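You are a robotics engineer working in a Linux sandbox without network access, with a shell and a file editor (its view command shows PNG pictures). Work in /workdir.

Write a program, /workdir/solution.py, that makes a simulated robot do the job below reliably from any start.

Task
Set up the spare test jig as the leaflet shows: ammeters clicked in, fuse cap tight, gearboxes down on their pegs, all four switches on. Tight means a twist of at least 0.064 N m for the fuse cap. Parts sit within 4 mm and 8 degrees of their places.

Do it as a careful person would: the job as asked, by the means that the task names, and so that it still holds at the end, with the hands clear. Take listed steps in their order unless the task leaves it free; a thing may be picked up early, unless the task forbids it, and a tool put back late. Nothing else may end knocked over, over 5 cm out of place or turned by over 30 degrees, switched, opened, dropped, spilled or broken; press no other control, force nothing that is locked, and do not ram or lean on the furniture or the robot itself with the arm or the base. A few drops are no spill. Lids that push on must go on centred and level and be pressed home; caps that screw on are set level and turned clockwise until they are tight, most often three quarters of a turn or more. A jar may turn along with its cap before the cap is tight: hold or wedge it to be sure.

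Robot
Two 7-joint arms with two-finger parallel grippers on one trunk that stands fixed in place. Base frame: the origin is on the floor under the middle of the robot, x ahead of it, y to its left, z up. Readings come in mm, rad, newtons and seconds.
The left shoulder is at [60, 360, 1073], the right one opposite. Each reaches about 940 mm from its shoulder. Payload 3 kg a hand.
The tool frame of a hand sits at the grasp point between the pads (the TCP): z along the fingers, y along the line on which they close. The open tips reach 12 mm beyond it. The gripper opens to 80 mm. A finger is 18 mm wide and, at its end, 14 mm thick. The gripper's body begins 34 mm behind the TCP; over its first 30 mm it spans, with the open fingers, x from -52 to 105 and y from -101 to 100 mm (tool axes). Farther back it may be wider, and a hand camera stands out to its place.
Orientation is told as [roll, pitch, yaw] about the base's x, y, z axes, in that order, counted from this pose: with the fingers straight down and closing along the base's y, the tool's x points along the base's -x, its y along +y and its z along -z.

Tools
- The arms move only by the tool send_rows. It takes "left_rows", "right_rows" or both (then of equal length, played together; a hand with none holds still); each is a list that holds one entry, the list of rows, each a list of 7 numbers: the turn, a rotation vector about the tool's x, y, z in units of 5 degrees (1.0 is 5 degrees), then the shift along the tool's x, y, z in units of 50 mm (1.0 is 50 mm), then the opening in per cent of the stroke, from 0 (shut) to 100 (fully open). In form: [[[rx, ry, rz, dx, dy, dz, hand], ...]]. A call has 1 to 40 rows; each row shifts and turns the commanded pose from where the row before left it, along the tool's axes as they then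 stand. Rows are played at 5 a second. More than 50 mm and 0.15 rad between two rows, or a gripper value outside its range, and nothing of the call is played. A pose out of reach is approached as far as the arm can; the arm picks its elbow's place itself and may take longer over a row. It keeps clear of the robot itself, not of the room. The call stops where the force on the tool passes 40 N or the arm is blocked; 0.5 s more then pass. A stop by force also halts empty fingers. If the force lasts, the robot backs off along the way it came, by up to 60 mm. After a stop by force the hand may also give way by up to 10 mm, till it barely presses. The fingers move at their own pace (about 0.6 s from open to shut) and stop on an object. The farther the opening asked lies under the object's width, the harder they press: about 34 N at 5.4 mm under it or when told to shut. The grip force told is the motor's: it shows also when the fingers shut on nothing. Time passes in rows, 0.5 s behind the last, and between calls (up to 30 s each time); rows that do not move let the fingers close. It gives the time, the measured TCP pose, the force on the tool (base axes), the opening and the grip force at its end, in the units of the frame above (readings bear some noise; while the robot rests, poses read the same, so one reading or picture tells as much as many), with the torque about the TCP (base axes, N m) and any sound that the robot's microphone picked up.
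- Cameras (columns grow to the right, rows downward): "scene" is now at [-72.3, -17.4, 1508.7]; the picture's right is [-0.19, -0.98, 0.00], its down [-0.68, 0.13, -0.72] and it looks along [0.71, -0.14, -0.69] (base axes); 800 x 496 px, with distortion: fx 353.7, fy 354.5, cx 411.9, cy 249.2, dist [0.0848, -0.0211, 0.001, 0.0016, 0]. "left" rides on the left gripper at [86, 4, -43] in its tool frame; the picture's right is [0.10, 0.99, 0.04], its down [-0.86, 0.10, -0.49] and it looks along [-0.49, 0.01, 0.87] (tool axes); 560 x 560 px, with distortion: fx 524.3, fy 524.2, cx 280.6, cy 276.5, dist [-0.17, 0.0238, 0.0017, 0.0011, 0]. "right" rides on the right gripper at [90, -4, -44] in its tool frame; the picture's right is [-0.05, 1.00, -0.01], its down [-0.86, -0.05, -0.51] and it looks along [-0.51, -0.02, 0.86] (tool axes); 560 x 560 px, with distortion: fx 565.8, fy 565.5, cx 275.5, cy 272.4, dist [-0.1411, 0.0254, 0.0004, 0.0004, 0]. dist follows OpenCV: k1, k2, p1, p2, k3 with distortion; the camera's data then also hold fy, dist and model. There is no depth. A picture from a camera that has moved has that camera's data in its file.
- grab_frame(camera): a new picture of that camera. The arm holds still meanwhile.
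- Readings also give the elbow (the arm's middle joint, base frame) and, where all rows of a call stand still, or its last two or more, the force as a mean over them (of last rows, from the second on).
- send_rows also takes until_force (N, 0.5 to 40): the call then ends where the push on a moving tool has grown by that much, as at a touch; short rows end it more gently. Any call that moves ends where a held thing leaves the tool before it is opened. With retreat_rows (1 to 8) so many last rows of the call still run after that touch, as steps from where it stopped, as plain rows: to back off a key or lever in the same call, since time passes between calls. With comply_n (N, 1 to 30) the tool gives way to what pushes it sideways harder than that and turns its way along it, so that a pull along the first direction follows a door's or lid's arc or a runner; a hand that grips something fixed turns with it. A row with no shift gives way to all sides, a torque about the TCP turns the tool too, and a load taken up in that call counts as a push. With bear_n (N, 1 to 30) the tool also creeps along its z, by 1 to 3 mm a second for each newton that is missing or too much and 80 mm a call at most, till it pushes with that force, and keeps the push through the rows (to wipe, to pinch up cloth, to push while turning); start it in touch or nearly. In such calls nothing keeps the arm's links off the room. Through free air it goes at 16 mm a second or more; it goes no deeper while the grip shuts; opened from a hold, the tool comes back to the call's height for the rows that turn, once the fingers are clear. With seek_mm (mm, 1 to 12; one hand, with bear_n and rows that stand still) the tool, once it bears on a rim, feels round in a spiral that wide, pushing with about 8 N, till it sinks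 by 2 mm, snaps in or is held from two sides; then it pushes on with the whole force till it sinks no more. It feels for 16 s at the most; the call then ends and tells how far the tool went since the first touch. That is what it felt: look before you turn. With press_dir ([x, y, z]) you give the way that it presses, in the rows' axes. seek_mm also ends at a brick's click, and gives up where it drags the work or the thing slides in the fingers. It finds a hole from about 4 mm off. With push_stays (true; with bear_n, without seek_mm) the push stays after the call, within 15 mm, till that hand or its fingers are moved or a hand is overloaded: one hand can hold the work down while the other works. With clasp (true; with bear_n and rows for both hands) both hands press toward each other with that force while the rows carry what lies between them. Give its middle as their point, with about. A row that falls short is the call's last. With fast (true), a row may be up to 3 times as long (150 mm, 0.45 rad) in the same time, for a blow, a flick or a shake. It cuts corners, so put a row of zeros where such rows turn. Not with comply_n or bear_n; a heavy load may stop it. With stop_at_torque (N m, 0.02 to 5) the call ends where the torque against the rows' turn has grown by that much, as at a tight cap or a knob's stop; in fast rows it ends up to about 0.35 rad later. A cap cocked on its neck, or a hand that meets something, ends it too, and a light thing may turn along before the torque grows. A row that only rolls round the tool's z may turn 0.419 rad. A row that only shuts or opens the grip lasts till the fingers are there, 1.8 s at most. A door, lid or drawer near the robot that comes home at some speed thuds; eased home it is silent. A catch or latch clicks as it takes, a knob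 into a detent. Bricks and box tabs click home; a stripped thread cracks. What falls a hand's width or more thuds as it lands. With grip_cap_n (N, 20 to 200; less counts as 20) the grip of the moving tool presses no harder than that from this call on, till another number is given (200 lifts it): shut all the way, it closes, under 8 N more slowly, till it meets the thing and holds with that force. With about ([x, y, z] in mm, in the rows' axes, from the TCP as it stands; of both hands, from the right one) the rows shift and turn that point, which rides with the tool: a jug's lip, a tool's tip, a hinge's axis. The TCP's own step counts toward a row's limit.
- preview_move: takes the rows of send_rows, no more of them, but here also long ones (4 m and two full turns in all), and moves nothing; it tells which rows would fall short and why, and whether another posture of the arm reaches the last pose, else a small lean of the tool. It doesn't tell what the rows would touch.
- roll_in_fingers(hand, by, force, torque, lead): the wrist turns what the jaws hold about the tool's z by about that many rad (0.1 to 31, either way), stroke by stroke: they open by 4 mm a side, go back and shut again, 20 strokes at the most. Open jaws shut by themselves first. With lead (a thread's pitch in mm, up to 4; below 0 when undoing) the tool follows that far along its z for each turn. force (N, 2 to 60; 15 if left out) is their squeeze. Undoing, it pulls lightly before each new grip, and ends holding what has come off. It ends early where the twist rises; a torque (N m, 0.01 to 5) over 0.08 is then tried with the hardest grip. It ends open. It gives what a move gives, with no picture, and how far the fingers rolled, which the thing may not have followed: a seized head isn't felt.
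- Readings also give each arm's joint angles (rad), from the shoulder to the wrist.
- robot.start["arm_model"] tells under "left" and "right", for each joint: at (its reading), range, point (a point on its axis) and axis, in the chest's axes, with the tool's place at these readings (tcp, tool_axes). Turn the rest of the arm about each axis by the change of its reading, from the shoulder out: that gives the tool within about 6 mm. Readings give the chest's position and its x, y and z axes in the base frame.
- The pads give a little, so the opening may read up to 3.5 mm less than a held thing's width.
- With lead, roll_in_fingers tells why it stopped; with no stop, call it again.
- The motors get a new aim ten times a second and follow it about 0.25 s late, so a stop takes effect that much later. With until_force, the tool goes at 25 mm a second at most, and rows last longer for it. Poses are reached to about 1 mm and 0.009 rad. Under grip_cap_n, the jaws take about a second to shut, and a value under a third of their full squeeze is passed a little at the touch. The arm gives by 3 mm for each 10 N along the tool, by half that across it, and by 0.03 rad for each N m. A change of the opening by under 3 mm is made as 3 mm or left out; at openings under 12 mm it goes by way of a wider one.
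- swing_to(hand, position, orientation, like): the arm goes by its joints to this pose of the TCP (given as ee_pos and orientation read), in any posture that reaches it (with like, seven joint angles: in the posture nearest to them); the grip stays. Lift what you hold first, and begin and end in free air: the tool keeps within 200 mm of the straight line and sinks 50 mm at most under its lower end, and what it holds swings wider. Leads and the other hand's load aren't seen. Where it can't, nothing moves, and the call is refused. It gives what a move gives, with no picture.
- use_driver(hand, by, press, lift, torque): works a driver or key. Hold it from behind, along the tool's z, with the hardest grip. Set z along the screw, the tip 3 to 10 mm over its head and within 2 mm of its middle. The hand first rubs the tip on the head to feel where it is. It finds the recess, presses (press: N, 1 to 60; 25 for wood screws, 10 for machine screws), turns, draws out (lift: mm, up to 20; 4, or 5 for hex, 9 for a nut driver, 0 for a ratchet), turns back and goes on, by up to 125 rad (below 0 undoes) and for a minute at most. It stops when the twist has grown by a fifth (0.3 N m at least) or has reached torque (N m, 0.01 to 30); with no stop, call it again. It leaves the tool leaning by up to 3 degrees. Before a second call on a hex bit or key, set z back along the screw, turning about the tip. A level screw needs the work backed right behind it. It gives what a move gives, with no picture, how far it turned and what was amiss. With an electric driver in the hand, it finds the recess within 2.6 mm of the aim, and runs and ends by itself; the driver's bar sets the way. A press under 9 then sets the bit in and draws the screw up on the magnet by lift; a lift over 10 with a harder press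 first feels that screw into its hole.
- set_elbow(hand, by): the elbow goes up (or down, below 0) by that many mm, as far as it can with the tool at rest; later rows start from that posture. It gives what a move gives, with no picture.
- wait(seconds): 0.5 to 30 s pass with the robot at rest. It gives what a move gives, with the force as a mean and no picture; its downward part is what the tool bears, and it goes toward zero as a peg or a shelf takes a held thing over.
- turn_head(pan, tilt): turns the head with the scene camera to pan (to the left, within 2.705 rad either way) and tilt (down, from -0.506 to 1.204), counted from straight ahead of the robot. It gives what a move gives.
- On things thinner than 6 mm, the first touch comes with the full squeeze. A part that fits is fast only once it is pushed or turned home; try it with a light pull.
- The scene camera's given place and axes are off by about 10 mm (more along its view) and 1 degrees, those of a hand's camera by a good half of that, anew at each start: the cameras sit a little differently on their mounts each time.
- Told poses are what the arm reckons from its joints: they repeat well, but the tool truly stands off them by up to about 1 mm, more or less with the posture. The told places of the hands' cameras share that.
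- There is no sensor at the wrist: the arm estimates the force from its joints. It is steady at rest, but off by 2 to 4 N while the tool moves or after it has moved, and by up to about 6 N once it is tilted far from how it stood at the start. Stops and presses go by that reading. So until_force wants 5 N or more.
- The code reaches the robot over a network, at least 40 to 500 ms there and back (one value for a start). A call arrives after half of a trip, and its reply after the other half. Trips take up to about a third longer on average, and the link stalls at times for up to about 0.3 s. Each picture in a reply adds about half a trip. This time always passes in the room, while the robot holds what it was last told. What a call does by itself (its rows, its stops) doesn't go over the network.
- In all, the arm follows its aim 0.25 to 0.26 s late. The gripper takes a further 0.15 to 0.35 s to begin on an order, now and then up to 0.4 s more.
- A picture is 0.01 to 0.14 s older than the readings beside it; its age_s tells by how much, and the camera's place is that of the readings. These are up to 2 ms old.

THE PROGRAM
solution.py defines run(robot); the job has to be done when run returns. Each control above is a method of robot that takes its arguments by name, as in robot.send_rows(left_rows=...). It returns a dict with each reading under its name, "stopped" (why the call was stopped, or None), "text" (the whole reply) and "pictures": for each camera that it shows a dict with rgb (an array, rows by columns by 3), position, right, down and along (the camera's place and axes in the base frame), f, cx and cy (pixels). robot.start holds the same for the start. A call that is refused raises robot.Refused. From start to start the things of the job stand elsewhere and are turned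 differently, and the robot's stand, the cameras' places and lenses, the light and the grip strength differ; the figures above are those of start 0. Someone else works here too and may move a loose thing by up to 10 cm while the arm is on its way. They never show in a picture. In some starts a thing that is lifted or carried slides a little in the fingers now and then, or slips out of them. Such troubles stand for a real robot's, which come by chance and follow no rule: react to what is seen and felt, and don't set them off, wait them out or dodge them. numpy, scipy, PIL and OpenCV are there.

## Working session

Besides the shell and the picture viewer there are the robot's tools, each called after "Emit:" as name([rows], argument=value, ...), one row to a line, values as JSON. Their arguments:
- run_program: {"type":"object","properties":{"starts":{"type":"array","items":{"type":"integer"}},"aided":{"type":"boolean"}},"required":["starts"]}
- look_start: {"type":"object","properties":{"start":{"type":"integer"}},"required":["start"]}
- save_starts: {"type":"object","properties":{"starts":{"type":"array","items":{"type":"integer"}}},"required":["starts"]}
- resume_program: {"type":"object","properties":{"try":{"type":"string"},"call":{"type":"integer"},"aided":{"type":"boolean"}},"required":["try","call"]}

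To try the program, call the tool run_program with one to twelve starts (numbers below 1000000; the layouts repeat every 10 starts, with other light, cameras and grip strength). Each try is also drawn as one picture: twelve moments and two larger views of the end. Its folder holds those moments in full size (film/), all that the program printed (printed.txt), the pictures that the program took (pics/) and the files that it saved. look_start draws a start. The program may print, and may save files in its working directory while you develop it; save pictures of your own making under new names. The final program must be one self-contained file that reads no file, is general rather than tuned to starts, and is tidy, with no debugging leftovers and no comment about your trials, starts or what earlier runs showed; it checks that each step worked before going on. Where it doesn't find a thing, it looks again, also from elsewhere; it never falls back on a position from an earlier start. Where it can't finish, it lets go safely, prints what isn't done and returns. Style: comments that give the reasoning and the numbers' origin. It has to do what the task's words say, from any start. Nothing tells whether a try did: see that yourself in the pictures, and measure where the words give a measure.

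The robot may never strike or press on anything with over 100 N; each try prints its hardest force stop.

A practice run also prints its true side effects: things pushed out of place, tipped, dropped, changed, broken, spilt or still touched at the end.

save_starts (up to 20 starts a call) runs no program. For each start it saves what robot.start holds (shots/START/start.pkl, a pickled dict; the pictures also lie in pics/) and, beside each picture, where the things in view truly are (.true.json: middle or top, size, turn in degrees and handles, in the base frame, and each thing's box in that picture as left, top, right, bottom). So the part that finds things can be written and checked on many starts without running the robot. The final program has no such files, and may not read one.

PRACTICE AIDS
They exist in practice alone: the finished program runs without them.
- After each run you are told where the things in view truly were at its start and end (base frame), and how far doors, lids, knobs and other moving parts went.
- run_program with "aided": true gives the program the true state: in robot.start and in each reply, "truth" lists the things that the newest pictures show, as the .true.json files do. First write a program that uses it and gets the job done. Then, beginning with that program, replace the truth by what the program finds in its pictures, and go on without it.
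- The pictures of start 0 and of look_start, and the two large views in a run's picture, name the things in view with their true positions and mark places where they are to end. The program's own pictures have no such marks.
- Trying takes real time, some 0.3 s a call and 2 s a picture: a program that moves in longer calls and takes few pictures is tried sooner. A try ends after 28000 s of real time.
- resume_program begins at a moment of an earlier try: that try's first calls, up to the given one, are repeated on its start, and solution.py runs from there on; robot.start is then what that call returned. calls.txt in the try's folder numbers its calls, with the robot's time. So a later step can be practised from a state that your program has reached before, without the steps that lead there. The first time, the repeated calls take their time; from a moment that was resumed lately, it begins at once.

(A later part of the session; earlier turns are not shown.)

```bash
cd /workdir && ls -la . src dev runs && wc -l src/*.py && cat build.sh
```

```text
.:
total 96
drwxr-xr-x  8 agent agent  4096 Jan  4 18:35 .
drwxr-xr-x 22 root  root   4096 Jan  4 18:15 ..
-rwxr-xr-x  1 agent agent    91 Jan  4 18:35 build.sh
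drwxr-xr-x  2 agent agent  4096 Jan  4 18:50 dev
drwxr-xr-x  2 agent agent  4096 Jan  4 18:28 pics
drwxr-xr-x  9 agent agent  4096 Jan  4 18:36 runs
drwxr-xr-x 22 agent agent  4096 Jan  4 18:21 shots
-rw-r--r--  1 agent agent 50067 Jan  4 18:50 solution.py
drwxr-xr-x  2 agent agent  4096 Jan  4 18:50 src
drwxr-xr-x  3 agent agent  4096 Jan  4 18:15 start0
-rw-r--r--  1 agent agent   361 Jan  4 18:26 summ.py

dev:
total 46996
drwxr-xr-x 2 agent agent     4096 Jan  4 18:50 .
drwxr-xr-x 8 agent agent     4096 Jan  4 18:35 ..
-rw-r--r-- 1 agent agent     4743 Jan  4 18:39 ba.py
-rw-r--r-- 1 agent agent 48004941 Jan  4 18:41 ba8.pkl
-rw-r--r-- 1 agent agent     2498 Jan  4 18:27 base0.py
-rw-r--r-- 1 agent agent     3016 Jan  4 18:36 collect1.py
-rw-r--r-- 1 agent agent      639 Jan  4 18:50 collect2.py
-rw-r--r-- 1 agent agent     1589 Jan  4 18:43 fitjig.py
-rw-r--r-- 1 agent agent     3165 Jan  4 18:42 fitp.py
-rw-r--r-- 1 agent agent     3584 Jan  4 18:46 fitparts.py
-rw-r--r-- 1 agent agent      345 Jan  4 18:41 j8.py
-rw-r--r-- 1 agent agent      278 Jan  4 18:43 jig8.pkl
-rw-r--r-- 1 agent agent      610 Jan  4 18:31 kin0.py
-rw-r--r-- 1 agent agent      620 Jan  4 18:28 mont.py
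-rw-r--r-- 1 agent agent    49428 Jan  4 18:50 sol.py
-rw-r--r-- 1 agent agent     2232 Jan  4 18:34 tools.py
-rw-r--r-- 1 agent agent      936 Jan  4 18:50 truth.py

runs:
total 36
drwxr-xr-x 9 agent agent 4096 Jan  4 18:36 .
drwxr-xr-x 8 agent agent 4096 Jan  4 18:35 ..
drwxr-xr-x 4 agent agent 4096 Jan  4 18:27 002_start0
drwxr-xr-x 4 agent agent 4096 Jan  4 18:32 003_start0
drwxr-xr-x 4 agent agent 4096 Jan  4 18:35 004_start7
drwxr-xr-x 4 agent agent 4096 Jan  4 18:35 004_start8
drwxr-xr-x 4 agent agent 4096 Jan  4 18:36 005_start7
drwxr-xr-x 4 agent agent 4096 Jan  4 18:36 005_start8
drwxr-xr-x 4 agent agent 4096 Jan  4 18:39 006_start8

src:
total 76
drwxr-xr-x 2 agent agent  4096 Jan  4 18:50 .
drwxr-xr-x 8 agent agent  4096 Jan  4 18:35 ..
-rw-r--r-- 1 agent agent   322 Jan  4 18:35 00_head.py
-rw-r--r-- 1 agent agent  5114 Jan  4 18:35 10_geometry.py
-rw-r--r-- 1 agent agent  6000 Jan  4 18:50 20_arm.py
-rw-r--r-- 1 agent agent 14192 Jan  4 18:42 30_vision.py
-rw-r--r-- 1 agent agent  4384 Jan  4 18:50 40_models.py
-rw-r--r-- 1 agent agent  5841 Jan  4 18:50 45_jig.py
-rw-r--r-- 1 agent agent 10433 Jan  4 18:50 50_hand.py
-rw-r--r-- 1 agent agent  3142 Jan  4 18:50 60_cell.py
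   11 src/00_head.py
  130 src/10_geometry.py
  114 src/20_arm.py
  265 src/30_vision.py
   74 src/40_models.py
  113 src/45_jig.py
  227 src/50_hand.py
   69 src/60_cell.py
 1003 total
#!/bin/bash
cd /workdir; cat src/[0-9]*.py > dev/sol.py; cat dev/sol.py "$@" > solution.py
```

```bash
cd /workdir && cat src/00_head.py src/10_geometry.py src/20_arm.py
```

```text
"""Set up the run-in jig: ammeters, fuse cap, gearboxes, switches, in the leaflet's order."""

import cv2
import numpy as np
from numpy.linalg import norm
from scipy.optimize import least_squares
from scipy.sparse.csgraph import dijkstra
from scipy.spatial import ConvexHull
from scipy.spatial.transform import Rotation


# ---------------------------------------------------------------------------
# Geometry. A pose is a 4 x 4 matrix in mm; most helpers also take stacks.
# ---------------------------------------------------------------------------

EX, EY, EZ = np.eye(3)


def unit(v):
    v = np.asarray(v, float)
    return v / np.maximum(norm(v, axis=-1, keepdims=True), 1e-9)


def pose(R=np.eye(3), p=(0, 0, 0)):
    R, p = np.asarray(R, float), np.asarray(p, float)
    T = np.zeros(np.broadcast_shapes(R.shape[:-2], p.shape[:-1]) + (4, 4))
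    T[..., :3, :3], T[..., :3, 3], T[..., 3, 3] = R, p, 1
    return T


def shift(p):
    return pose(p=p)


def rotation(vector):
    vector = np.array(vector, float)
    return Rotation.from_rotvec(vector.reshape(-1, 3)).as_matrix().reshape(vector.shape + (3,))


def rotation_vector(R):
    return Rotation.from_matrix(R[..., :3, :3]).as_rotvec()


def turn(axis, degrees, about=(0, 0, 0)):
    R = rotation(np.radians(degrees)[..., None] * unit(axis))
    about = np.asarray(about, float)
    return pose(R, about - (R @ about[..., None])[..., 0])


def frame(z, x, p=(0, 0, 0)):
    """The pose with this z axis and with its x axis as near to x as can be."""
    z = unit(z)
    y = unit(np.cross(z, x))
    return pose(np.stack(np.broadcast_arrays(np.cross(y, z), y, z), -1), p)


def inverse(T):
    Rt = np.swapaxes(T[..., :3, :3], -1, -2)
    return pose(Rt, -(Rt @ T[..., :3, 3:])[..., 0])


def apply(T, points):
    """Points (3 or n x 3) carried by one pose or by a stack of poses."""
    points = np.asarray(points, float)
    if points.ndim == 1:
        return T[..., :3, :3] @ points + T[..., :3, 3]
    return points @ np.swapaxes(T[..., :3, :3], -1, -2) + T[..., None, :3, 3]


def nudged(T, step):
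    """T shifted by step[:3] (mm) and turned by step[3:] (rad) in its own axes."""
    return T @ pose(rotation(step[..., 3:6]), step[..., :3])


def apart(A, B):
    """Distance (mm) and angle (degrees) between poses."""
    cosine = ((A[..., :3, :3] * B[..., :3, :3]).sum((-1, -2)) - 1) / 2
    return norm(A[..., :3, 3] - B[..., :3, 3], axis=-1), np.degrees(np.arccos(np.clip(cosine, -1, 1)))


def grid(*axes):
    """All combinations of the given values, as one flat array per axis."""
    return [a.ravel() for a in np.meshgrid(*[np.asarray(a, float) for a in axes], indexing="ij")]


class Boxes:
    """Oriented boxes: poses (... x n x 4 x 4) and half sizes (n x 3)."""

    def __init__(self, poses=np.zeros((0, 4, 4)), halves=np.zeros((0, 3))):
        self.poses, self.halves = poses, halves

    @staticmethod
    def spanning(spans, scale=1.0):
        """Boxes from rows of (x0, x1, y0, y1, z0, z1)."""
        spans = np.array(spans, float).reshape(-1, 3, 2) * scale
        return Boxes(shift(spans.mean(2)), np.ptp(spans, axis=2) / 2)

    def at(self, T):
        return Boxes(T[..., None, :, :] @ self.poses, self.halves)

    def grown(self, margin):
        return Boxes(self.poses, self.halves + margin)

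    def __add__(self, other):
        lead = np.broadcast_shapes(self.poses.shape[:-3], other.poses.shape[:-3])
        both = [np.broadcast_to(b.poses, lead + b.poses.shape[-3:]) for b in (self, other)]
        return Boxes(np.concatenate(both, -3), np.concatenate([self.halves, other.halves]))

    def gap(self, other, enough=40.0):
        """Least gap to the other boxes by separating axes (below 0: overlap), capped at `enough`."""
        lead = np.broadcast_shapes(self.poses.shape[:-3], other.poses.shape[:-3])
        count = int(np.prod(lead))
        out = np.full(count, float(enough))
        if count and len(self.halves) and len(other.halves):
            A, B = (np.broadcast_to(b.poses, lead + b.poses.shape[-3:]).reshape(count, -1, 4, 4)
                    for b in (self, other))
            radii = norm(self.halves, axis=1)
            for j, b in enumerate(other.halves):
                centres = (A[:, :, :3, 3] - B[:, j, None, :3, 3]) @ B[:, j, :3, :3]
                outside = norm(np.maximum(abs(centres) - b, 0), axis=-1)
                k, i = np.nonzero(outside - radii < np.maximum(out, 0)[:, None])
                if len(k):
                    R = np.swapaxes(B[k, j, :3, :3], 1, 2) @ A[k, i, :3, :3]
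                    np.minimum.at(out, k, self._separation(R, centres[k, i], self.halves[i], b))
        return out.reshape(lead)

    @staticmethod
    def _separation(R, t, a, b):
        """Boxes of half sizes a at (R, t) against the box b at the origin."""
        size = abs(R)
        best = np.maximum((abs(t) - b - (size * a[:, None]).sum(2)).max(1),
                          (abs((t[:, :, None] * R).sum(1)) - a - b @ size).max(1))
        m, n = [1, 2, 0], [2, 0, 1]
        for i, (j, k) in enumerate(zip(m, n)):
            room = (abs(t[:, k, None] * R[:, j] - t[:, j, None] * R[:, k]) - b[j] * size[:, k] - b[k] * size[:, j]
                    - a[:, m] * size[:, i][:, n] - a[:, n] * size[:, i][:, m])
            length = np.hypot(R[:, j], R[:, k])
            best = np.maximum(best, np.where(length > 0.05, room / np.maximum(length, 0.05), -np.inf).max(1))
        return best


# ---------------------------------------------------------------------------
# Arms: kinematics and shape.
# ---------------------------------------------------------------------------

# Links with all joints at zero, from robot.start["arm_model"].
UPPER_ARM = np.array([82.5, 0, 316])
FOREARM = np.array([-82.5, 0, 384])
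WRIST_TO_TCP = np.array([-88.0, 0, 207])
STRETCH = norm(UPPER_ARM) + norm(FOREARM)
TOOL_DOWN = np.diag([-1.0, 1, -1])  # the tool's axes at roll = pitch = yaw = 0
STROKE = 80.0

# The hand in tool axes, from the task's figures and from pictures of one hand taken by the other:
# palm (front and rear half), the box on its back, the camera's stalk, and the flange.
HAND_BODY = Boxes.spanning([(-20, 20, -101, 101, -64, -34), (-27, 27, -104, 104, -120, -64),
                            (-52, -18, -17, 17, -84, -39), (20, 90, -9, 9, -102, -64),
                            (-45, 52, -88, 88, -145, -105)])
CAMERA_CASE = Boxes.spanning([(-15, 15, -15, 15, -33, 0)])  # in the camera's own axes


def finger_boxes(opening):
    """Each finger: a tip 14 mm thick, and a shank that steps out to 26 mm."""
    w = opening / 2
    spans = [(-9, 9, w, w + 14, -8, 11), (-10, 10, w + 2, w + 20, -15, -8), (-11, 11, w + 6, w + 26, -36, -15)]
    return Boxes.spanning(spans + [(a, b, -d, -c, e, f) for a, b, c, d, e, f in spans])


def axis_rotation(axis, angle):
    R = np.zeros(np.shape(angle) + (3, 3))
    i, j = (axis + 1) % 3, (axis + 2) % 3
    R[..., axis, axis] = 1
    R[..., i, i] = R[..., j, j] = np.cos(angle)
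    R[..., j, i] = np.sin(angle)
    R[..., i, j] = -R[..., j, i]
    return R


class Kinematics:
    """Joints turn about z, y, z, y, z, y, z in turn; the left arm's z joints count the other way."""

    def __init__(self, model, chest):
        self.shoulder = np.add(model["point"][0], chest)
        self.side = np.sign(self.shoulder[1])
        self.signs = np.where(np.arange(7) % 2, 1, model["axis"][0][2]).round()
        self.low, self.high = np.array(model["range"]).T

    def forward(self, q):
        """Tool pose, elbow and wrist point for joint angles (... x 7)."""
        a = np.moveaxis(np.asarray(q) * self.signs, -1, 0)
        R = axis_rotation(2, a[0]) @ axis_rotation(1, a[1]) @ axis_rotation(2, a[2])
        elbow = self.shoulder + R @ UPPER_ARM
        R = R @ axis_rotation(1, a[3])
        wrist = elbow + R @ FOREARM
        R = R @ axis_rotation(2, a[4]) @ axis_rotation(1, a[5])
        return pose(R @ axis_rotation(2, a[6]), wrist + R @ WRIST_TO_TCP), elbow, wrist

    def link_boxes(self, q):
        """The last wrist link, the wrist joint and the forearm."""
        T, elbow, wrist = self.forward(q)
        wrist_frame = frame(T[..., :3, 2], wrist - T[..., :3, 3], T[..., :3, 3])
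        forearm_frame = frame(elbow - wrist, wrist_frame[..., :3, 1], wrist)
        return (Boxes.spanning([(-44, 44, -44, 44, -290, -140), (40, 140, -55, 55, -260, -155)]).at(wrist_frame)
                + Boxes.spanning([(-95, 95, -50, 50, -40, 400)]).at(forearm_frame))

    def solve(self, T, near=None, pull=0.15):
        """The easiest posture for each pose (n x 4 x 4) and its strain; inf where there is none.

        The last joint is sampled, and the other six follow in closed form. Strain grows near the
        joint limits, near full stretch and with a low or inward elbow; about 3 is comfortable.
        """
        T = np.asarray(T).reshape(-1, 4, 4)
        best, strain = np.zeros((len(T), 7)), np.full(len(T), np.inf)
        last = np.linspace(self.low[6] + 0.06, self.high[6] - 0.06, 64) * self.signs[6]
        to_shoulder = ((self.shoulder - T[:, :3, 3])[:, None] @ T[:, :3, :3])[:, 0]
        u = np.einsum("kij,nj->nki", axis_rotation(2, last), to_shoulder) + WRIST_TO_TCP
        span = norm(u, axis=-1)
        a, b = norm(UPPER_ARM), norm(FOREARM)
        straight = np.arctan2(UPPER_ARM[0], UPPER_ARM[2]) - np.arctan2(FOREARM[0], FOREARM[2])
        q4 = straight + np.arccos(np.clip((span ** 2 - a * a - b * b) / (2 * a * b), -1, 1))
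        vx = -(UPPER_ARM[0] * np.cos(q4) - UPPER_ARM[2] * np.sin(q4) + FOREARM[0])
        vz = -(UPPER_ARM[0] * np.sin(q4) + UPPER_ARM[2] * np.cos(q4) + FOREARM[2])
        ratio = vz / np.hypot(u[..., 0], u[..., 2])
        n, k = (np.tile(i, 2) for i in np.nonzero((span < STRETCH - 2) & (abs(ratio) < 1)))
        if not len(n):
            return best, strain
        u, q4, span, q7 = u[n, k], q4[n, k], span[n, k], last[k]
        branch = np.repeat([1, -1], len(n) // 2)
        q6 = np.arctan2(-u[:, 0], u[:, 2]) + branch * np.arccos(ratio[n, k])
        q5 = np.arctan2(0, vx[n, k]) - np.arctan2(u[:, 1], u[:, 0] * np.cos(q6) + u[:, 2] * np.sin(q6))
        R = (T[n, :3, :3] @ axis_rotation(2, -q7) @ axis_rotation(1, -q6) @ axis_rotation(2, -q5)
             @ axis_rotation(1, -q4))
        elbow = R @ UPPER_ARM
        base = ((np.maximum(260 - elbow[:, 2], 0) / 150) ** 2 + 12 / (STRETCH - span + 1)
                + (np.maximum(-self.side * elbow[:, 1] - 0.6 * np.maximum(elbow[:, 0], 0) - 60, 0) / 50) ** 2)
        base[elbow[:, 2] < -110] = np.inf
        for flip in (1, -1):
            q = np.stack([np.arctan2(flip * R[:, 1, 2], flip * R[:, 0, 2]),
                          flip * np.arccos(np.clip(R[:, 2, 2], -1, 1)),
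                          np.arctan2(flip * R[:, 2, 1], -flip * R[:, 2, 0]), q4, q5, q6, q7], 1) * self.signs
            q[:, :6] = (q[:, :6] + np.pi) % (2 * np.pi) - np.pi
            margin = np.minimum(q - self.low, self.high - q)
            cost = base + (0.25 / np.maximum(margin, 0.01)).sum(1) + q ** 2 @ [0.15, 0, 0.15, 0, 0.4, 0, 0]
            if near is not None:
                cost += pull * ((q - near) ** 2).sum(1)
            cost[margin.min(1) < 0.05] = np.inf
            np.minimum.at(strain, n, cost)
            won = np.isfinite(cost) & (cost == strain[n])
            best[n[won]] = q[won]
        return best, strain

    def strain(self, T):
        return self.solve(T)[1].reshape(np.shape(T)[:-2])
```

```bash
cd /workdir && cat src/30_vision.py src/40_models.py
```

```text
# ---------------------------------------------------------------------------
# Seeing: pictures, shapes made of convex solids, and fitting the one to the other.
# ---------------------------------------------------------------------------

# How surfaces look: brightness, yellowness and redness, all counted from the bench top's colour.
LOOKS = {"bench": (1, 0, 0), "black": (0.3, 0, 0), "slate": (0.75, -0.05, -0.05), "bezel": (1.05, 0, 0),
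         "steel": (0.9, 0, 0), "white": (1.4, 0, 0.03), "beige": (1.05, 0.08, 0.08), "brass": (0.9, 0.6, 0.25),
         "yellow": (0.95, 0.7, 0.15), "orange": (0.8, 0.7, 0.42), "pink": (0.85, 0.2, 0.42),
         "wood": (0.8, 0.35, 0.33)}
MATERIALS = list(LOOKS)
LOOK_TABLE = np.array(list(LOOKS.values()), np.float32)


def ramp(x, low, high):
    """-1 at `low`, +1 at `high`."""
    return np.clip(2 * (x - low) / (high - low) - 1, -1, 1)


def sample(image, uv, outside=0.0):
    """The image's values at pixel positions of any shape."""
    flat = np.asarray(uv, np.float32).reshape(-1, 2)
    padded = np.resize(flat, (len(flat) // 1024 + 1, 1024, 2))
    got = cv2.remap(image, padded, None, cv2.INTER_LINEAR, borderValue=(outside,) * 4)
    return got.reshape((-1,) + image.shape[2:])[:len(flat)].reshape(np.shape(uv)[:-1] + image.shape[2:])


def told_pose(picture):
    return frame(picture["along"], picture["right"], picture["position"])


class Camera:
    """What is learnt about one camera: how far it truly sits from its told pose, and its colour cast."""

    def __init__(self):
        self.correction = np.eye(4)
        self.bench_rgb = np.array([140.0, 140, 140])


class View:
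    """One picture, freed of distortion. `hiders` are boxes that may stand in the line of sight."""

    def __init__(self, picture, camera, hiders=Boxes()):
        self.camera, self.told, self.hiders = camera, told_pose(picture), hiders
        self.focal = np.array([picture["f"], picture.get("fy", picture["f"])])
        self.centre = np.array([picture["cx"], picture["cy"]]) + 16
        height, width = picture["rgb"].shape[:2]
        self.size = np.array([width, height]) + 32
        K = np.array([[self.focal[0], 0, picture["cx"]], [0, self.focal[1], picture["cy"]], [0, 0, 1]])
        wider = K.copy()
        wider[:2, 2] = self.centre
        source = cv2.initUndistortRectifyMap(K, np.array(picture.get("dist", np.zeros(5)), float), None, wider,
                                             tuple(self.size.tolist()), cv2.CV_32FC2)[0]
        self.rgb = cv2.remap(np.ascontiguousarray(picture["rgb"], np.uint8), source, None, cv2.INTER_CUBIC,
                             borderMode=cv2.BORDER_REPLICATE)
        self.valid = ((source > 2) & (source < [width - 3, height - 3])).all(2).astype(np.uint8)
        self.balance(camera.bench_rgb)

    def balance(self, bench_rgb):
        """Turn the colours into brightness, yellowness and redness against the bench top."""
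        r, g, b = cv2.split(cv2.GaussianBlur(self.rgb / np.float32(bench_rgb), (0, 0), 0.8))
        level = np.maximum(np.maximum(r, g), b) + 0.08
        self.look = cv2.merge([(r + 2 * g + b) / 4, ((r + g) / 2 - b) / level, (r - g) / level])

    @property
    def pose(self):
        return self.told @ self.camera.correction

    @property
    def eye(self):
        return self.pose[:3, 3]

    def project(self, points):
        T = self.pose
        q = (points - T[:3, 3]) @ T[:3, :3]
        return q[..., :2] / np.maximum(q[..., 2:], 0.5) * self.focal + self.centre

    def rays(self, uv):
        xy = (np.asarray(uv) - self.centre) / self.focal
        return unit(np.concatenate([xy, np.ones_like(xy[..., :1])], -1) @ self.pose[:3, :3].T)

    def on_level(self, uv, z):
        rays = self.rays(uv)
        return self.eye + rays * (z - self.eye[2]) / np.minimum(rays[..., 2:], -0.02)

    def sees(self, points, hiders=Boxes()):
        """Which points lie in the picture with no box in front of them."""
        seen = sample(self.valid, self.project(points)) > 0
        boxes, eye = self.hiders + hiders, self.eye
        if not len(points) or not len(boxes.halves):
            return seen
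        rays, to_boxes = points - eye, boxes.poses[:, :3, 3] - eye
        middle, distances, radii = unit(rays.mean(0)), norm(to_boxes, axis=1), norm(boxes.halves, axis=1)
        cone = np.arccos(np.clip(unit(rays) @ middle, -1, 1)).max()
        off_axis = np.arccos(np.clip(unit(to_boxes) @ middle, -1, 1))
        near = (distances < radii) | ((off_axis < cone + np.arcsin(np.minimum(radii / distances, 1)))
                                      & (distances - radii < norm(rays, axis=1).max()))
        for T, half in zip(boxes.poses[near], boxes.halves[near]):
            origin, steps = (eye - T[:3, 3]) @ T[:3, :3], rays @ T[:3, :3] + 1e-9
            a, b = (-half - origin) / steps, (half - origin) / steps
            enter, leave = np.minimum(a, b).max(1), np.maximum(a, b).min(1)
            seen &= ~((enter < leave) & (enter < 1) & (enter > 0))
        return seen


def block(x0, x1, y0, y1, z0, z1, bevel=0.0):
    """Corners of a box with bevelled edges."""
    corners = np.stack(grid((x0, x1), (y0, y1), (z0, z1)), 1)
    inward = -np.sign(corners - corners.mean(0)) * bevel
    return np.concatenate([corners + inward * (1 - axis) for axis in np.eye(3)])


def round_bar(axis, centre, *rings, sides=14):
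    """Corners of a turned solid along an axis; rings are (place on the axis, radius)."""
    angles = np.arange(sides) * 2 * np.pi / sides
    circle = np.stack([np.cos(angles), np.sin(angles)], 1)
    return np.concatenate([np.insert(centre + radius * circle, axis, place, 1) for place, radius in rings])


def slab(x0, x1, *outline):
    """Corners of an outline in the y-z plane, drawn out along x."""
    return np.array([(x, y, z) for x in (x0, x1) for y, z in outline], float)


class Shape:
    """A thing's look, as a list of (material, corners of a convex solid)."""

    def __init__(self, solids, scale, spacing):
        planes, edges, surface, self.first_plane = [], [], [], []
        self.solids = [(material, corners * scale) for material, corners in solids]
        self.material = np.array([MATERIALS.index(material) for material, _ in solids])
        count = 0
        for number, (_, corners) in enumerate(self.solids):
            hull = ConvexHull(corners)
            _, first, face = np.unique(hull.equations.round(4) + 0.0, axis=0, return_index=True, return_inverse=True)
            face = face.ravel() + count
            self.first_plane.append(count)
            planes.append(hull.equations[first])
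            count += len(first)
            i, k = np.nonzero(face[:, None] < face[hull.neighbors])
            edges.append(np.c_[corners[hull.simplices[i, (k + 1) % 3]], corners[hull.simplices[i, (k + 2) % 3]],
                               face[i], face[hull.neighbors[i, k]], np.full(len(i), number)])
            surface.append(np.c_[corners[hull.simplices].reshape(-1, 9), face, np.full(len(face), number)])
        self.planes, self.triangles, edges = np.concatenate(planes), np.concatenate(surface), np.concatenate(edges)
        # Points along every edge, each standing for a piece of its length.
        along = edges[:, 3:6] - edges[:, :3]
        pieces = np.ceil(norm(along, axis=1) / spacing).astype(int)
        which = np.repeat(np.arange(len(edges)), pieces)
        share = (np.arange(len(which)) - (np.cumsum(pieces) - pieces)[which] + 0.5) / pieces[which]
        self.points = edges[which, :3] + share[:, None] * along[which]
        self.directions = unit(along[which])
        self.weights = norm(along[which], axis=1) / pieces[which] / spacing
        self.faces, self.solid = edges[which, 6:8].astype(int), edges[which, 8].astype(int)

    def cast(self, eye, points):
        """For rays from the eye through the points: where each enters each solid (1 = at the point)."""
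        slope = np.float32(points - eye) @ np.float32(self.planes[:, :3].T)
        reach = np.float32(-(self.planes[:, :3] @ eye + self.planes[:, 3])) / (slope + np.float32(1e-9))
        enter = np.maximum.reduceat(np.where(slope < 0, reach, 0), self.first_plane, 1)
        leave = np.minimum.reduceat(np.where(slope < 0, np.inf, reach), self.first_plane, 1)
        return np.where(enter < leave, enter, np.inf)

    def outline(self, eye):
        """The edge points at which, seen from the eye, one material ends and another begins.

        Gives their numbers, their outward directions and the step in look from outside to inside.
        """
        facing = (self.planes[:, :3] @ eye + self.planes[:, 3] > 0)[self.faces]
        index = np.nonzero(facing[:, 0] != facing[:, 1])[0]
        rays = self.points[index] - eye
        outward = unit(np.cross(rays, self.directions[index]))
        outward *= np.sign((outward * self.planes[self.faces[index], :3].sum(1)).sum(1))[:, None]
        hits = self.cast(eye, self.points[index] + 0.4 * outward)
        hits[np.arange(len(index)), self.solid[index]] = np.inf
        nearest = hits.min(1)
        inside = self.material[self.solid[index]]
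        behind = np.where(np.isfinite(nearest), self.material[hits.argmin(1)], 0)
        keep = ((nearest - 1) * norm(rays, axis=1) > -1.5) & (inside != behind)
        return index[keep], outward[keep], (LOOK_TABLE[inside] - LOOK_TABLE[behind])[keep]

    def skin(self, area):
        """Points spread over the outer surface, about one to each `area`: place, normal, material."""
        corners = self.triangles[:, :9].reshape(-1, 3, 3)
        sizes = norm(np.cross(corners[:, 1] - corners[:, 0], corners[:, 2] - corners[:, 0]), axis=1) / 2
        which = np.searchsorted(np.cumsum(sizes), np.arange(area / 2, sizes.sum(), area))
        points = (np.random.default_rng(0).dirichlet([1, 1, 1], len(which))[:, :, None] * corners[which]).sum(1)
        face, solid = self.triangles[which, 9:].astype(int).T
        normals = self.planes[face, :3]
        heights = (points + 0.05 * normals) @ self.planes[:, :3].T + self.planes[:, 3]
        free = np.maximum.reduceat(heights, self.first_plane, 1).min(1) > 0
        return points[free], normals[free], self.material[solid[free]]


class Edges:
    """A shape's outline at pose T, matched to the edges that a view shows within `reach` mm of it."""

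    def __init__(self, shape, T, view, reach, hiders=Boxes()):
        self.view = view
        eye = apply(inverse(T), view.eye)
        index, outward, step = shape.outline(eye)
        seen = view.sees(apply(T, shape.points[index]), hiders)
        self.index, outward, step = index[seen], outward[seen], step[seen]
        self.points = shape.points[self.index]
        uv = view.project(apply(T, self.points))
        self.normals = unit(view.project(apply(T, self.points + 0.5 * outward)) - uv)
        self.mm_per_px = norm(self.points - eye, axis=1) / view.focal[0]
        limits = np.maximum(reach / self.mm_per_px, 2.5)
        widest = int(min(limits.max(initial=3), 45)) + 2
        offsets = np.arange(-widest, widest + 1)
        line = uv[:, None] + offsets[:, None] * self.normals[:, None]
        sideways = 1.5 * self.normals[:, None, ::-1] * [1, -1]
        profile = sum(sample(view.look, line + k * sideways, np.nan) for k in (-1, 0, 1)) / 3
        fall = np.nan_to_num(profile[:, :-2] - profile[:, 2:]) / 2
        # Where the two sides differ clearly, only a step the right way round counts.
        clear = norm(step, axis=1) > 0.2
        strength = np.where(clear[:, None], (fall * unit(step)[:, None]).sum(2), norm(fall, axis=2))
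        middle, offsets = strength[:, 1:-1], offsets[2:-2]
        peak = (middle >= strength[:, :-2]) & (middle > strength[:, 2:]) & (abs(offsets) <= limits[:, None])
        merit = np.where(peak, np.sqrt(np.clip(middle, 0, 0.15)) * np.exp(-0.6 * (offsets / limits[:, None]) ** 2), 0)
        best, rows = merit.argmax(1), np.arange(len(uv))
        before, top, after = (strength[rows, best + k] for k in range(3))
        self.offsets = offsets[best] + np.clip(0.5 * (after - before) / (2 * top - before - after + 1e-9), -0.5, 0.5)
        self.found = uv + self.offsets[:, None] * self.normals
        self.sure = np.where(merit[rows, best] > 0, np.clip((top - 0.012) / 0.025, 0, 1), 0)
        self.worth = shape.weights[self.index] * np.where(clear, 1, 0.4)

    def misses(self, uv):
        """How far (mm) projected outline points lie from their edges."""
        return ((uv - self.found) * self.normals).sum(1) * self.mm_per_px


def agreement(matches, tolerance):
    """The share of the expected outline that lies on a real edge, and that outline's size."""
    worth = sum(m.worth.sum() for m in matches)
    hit = sum((m.worth * m.sure * (abs(m.offsets) < np.maximum(tolerance / m.mm_per_px, 1.2))).sum() for m in matches)
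    return hit / max(worth, 1e-6), worth


def fit_pose(shape, T, views, reaches, hiders=Boxes(), prior=None):
    """Pull a pose onto the edges in the views, in rounds of shrinking reach (mm).

    prior is (pose, 6 x 6 weights on the step away from it). Gives the pose and the last matches.
    """
    matches = []
    for reach in reaches:
        matches = [Edges(shape, T, view, reach, hiders) for view in views]
        for _ in range(3):
            normal, pull = np.diag([0.05] * 3 + [30.0] * 3), np.zeros(6)
            for m in matches:
                to_camera = inverse(m.view.pose) @ T
                q = apply(to_camera, m.points)
                misses = m.misses(m.view.project(apply(T, m.points)))
                n = m.normals * m.view.focal / q[:, 2:] * m.mm_per_px[:, None]
                slope = np.c_[n, -(n * q[:, :2]).sum(1) / q[:, 2]] @ to_camera[:3, :3]
                J = np.c_[slope, np.cross(m.points, slope)]
                weight = m.worth * m.sure / (1 + (misses / (0.3 * reach)) ** 2)
                normal += J.T @ (J * weight[:, None])
                pull -= J.T @ (weight * misses)
            if prior:
                away = inverse(prior[0]) @ T
                normal += prior[1]
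                pull -= prior[1] @ np.r_[away[:3, 3], rotation_vector(away)]
            T = nudged(T, np.linalg.solve(normal, pull))
    return T, matches


# ---------------------------------------------------------------------------
# The things of the job. Their measures were taken from calibrated pictures. All are in
# hundredths of the distance between two bays (about 1 mm); that scale is measured anew.
# Jig axes: x along the bays to the right, y from the switches to the back, z up from the bench.
# Each part's axes are those it has when it is in its place.
# ---------------------------------------------------------------------------

BAYS = (-150, -50, 50, 150)
DECK, PLATE_TOP, SOCKET_TOP, NECK_TOP = 44.9, 52.8, 62.4, 69.2
SOCKET_Y, PIN_X, PEGS_Y = 204.4, 9.5, (101.9, 134.9)
NECK = (231.8, 11.0)
SWITCH_PIVOT = np.array([-12.0, 0, 53])  # from the middle of its bay


def jig_solids():
    solids = [("beige", block(-200.3, 200.3, -29.1, 232, 0, DECK - 0.2, 2)),
              ("white", block(-195.1, 195.1, -20.5, 230.3, DECK - 0.2, DECK)),
              ("slate", block(200, 261.9, -20.9, 43.4, 0, DECK, 2)),
              ("black", round_bar(2, NECK, (DECK, 9.45), (NECK_TOP, 9.45)))]
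    for x in BAYS:
        solids += [("slate", block(x - 34.6, x + 34.1, 27.4, 150.7, DECK, PLATE_TOP, 1)),
                   ("slate", block(x + 4.2, x + 29.8, 29.3, 42.4, PLATE_TOP, 128.1, 1.5)),
                   ("black", block(x - 29.8, x + 29.8, 192.6, 216.3, DECK, SOCKET_TOP))]
        solids += [("white", round_bar(2, (x, y), (PLATE_TOP, 6.1), (101.3, 6.1), (105.4, 3.5))) for y in PEGS_Y]
        solids += [("brass", round_bar(2, (x + dx, SOCKET_Y), (SOCKET_TOP, 4.2), (SOCKET_TOP + 0.2, 4.2)))
                   for dx in (-PIN_X, PIN_X)]
    return solids


def jig_spans():
    """The case, its lugs, the fuse block and neck; per bay plate, post, wires, socket, switch, pegs."""
    spans = [(-200.3, 200.3, -29, 232, 0, DECK), (-220, 220, 90, 114, 0, 5), (200, 262, -21, 43.4, 0, DECK),
             (NECK[0] - 9, NECK[0] + 9, NECK[1] - 9, NECK[1] + 9, DECK, NECK_TOP)]
    for x in BAYS:
        spans += [(x - 34.6, x + 34.1, 27, 151, DECK, PLATE_TOP), (x + 4, x + 30, 29, 42.5, PLATE_TOP, 128),
                  (x + 14, x + 21, 42, 82, 117, 119), (x - 30, x + 30, 192.6, 216.3, DECK, SOCKET_TOP),
                  (x - 18, x - 6, -9, 9, DECK, 76)]
        spans += [(x - 6, x + 6, y - 6, y + 6, PLATE_TOP, 105) for y in PEGS_Y]
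    return spans


def ammeter_solids():
    """Case, bezel, dial and pins; the origin lies between the pins' roots."""
    return [("black", block(-29.7, 29.7, -2.5, 13.4, 0.3, 54.5, 1.9)),
            ("bezel", block(-32, 32, -14.6, -1.5, 0, 58.2, 1.4)),
            ("white", block(-30.2, 30.2, -14.7, -14.6, 22.2, 56.3))] + [
        ("brass", round_bar(2, (x, 0), (0.3, 2), (-12.2, 2), (-13.7, 1.1), sides=8)) for x in (-PIN_X, PIN_X)]


def cap_solids():
    """Knob, threaded stem and fuse; the origin is the middle of the knob's underside."""
    return [("black", round_bar(2, (0, 0), (0, 10.35), (14.7, 10.35))),
            ("black", round_bar(2, (0, 0), (-7.9, 5.4), (0, 5.4))),
            ("steel", round_bar(2, (0, 0), (-22.3, 2.4), (-7.9, 2.4), sides=8))]


def gearbox_solids():
    """Foot, housing, two top blocks, wheel cover, motor cover, motor, gears, crank and screw lugs."""
    housing = [(-8.4, 4.8), (-24.6, 10.7), (-45.3, 15.5), (-53.2, 32.2), (-54.4, 45.3), (-43.5, 58.2),
               (-29.5, 71.6), (-9.9, 74.3), (40.3, 62), (54.2, 57.4), (50.1, 35.7)]
    lugs = [(-50, 35.7), (-43.5, 60.1), (-21.3, 70), (-2.5, 72.1), (45.6, 63.7), (49.5, 39.6), (-35.5, 13.1),
            (-16.6, 7.7)]
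    return [("yellow", block(-13.1, 13.1, -8.3, 46.6, 0, 35)), ("yellow", slab(-9.7, 9.7, *housing)),
            ("yellow", block(-13.2, 13.2, 8.3, 23, 66, 78)), ("yellow", block(-8.6, 8.6, 37.5, 44.8, 62, 70.5)),
            ("yellow", round_bar(0, (-23.5, 39.1), (0, 24.7), (-12.7, 24.7), (-15.9, 18.2))),
            ("yellow", block(8, 22.6, -27.9, -18.1, 48.1, 64.5)),
            ("steel", round_bar(1, (17.3, 58.7), (-18.1, 5.4), (-8, 5.4), sides=10)),
            ("orange", round_bar(0, (18.5, 55.6), (-13.2, 15), (-9.7, 15))),
            ("orange", round_bar(0, (36, 48.7), (9.7, 12.7), (13.1, 12.7))),
            ("pink", round_bar(0, (3.5, 60.1), (16.4, 8.5), (19.4, 8.5), sides=10)),
            ("pink", block(9.7, 16, -6.5, 11.5, 66.1, 69.7))] + [
        ("yellow", round_bar(0, lug, (-13.1, 4.3), (13.1, 4.3), sides=8)) for lug in lugs]
```

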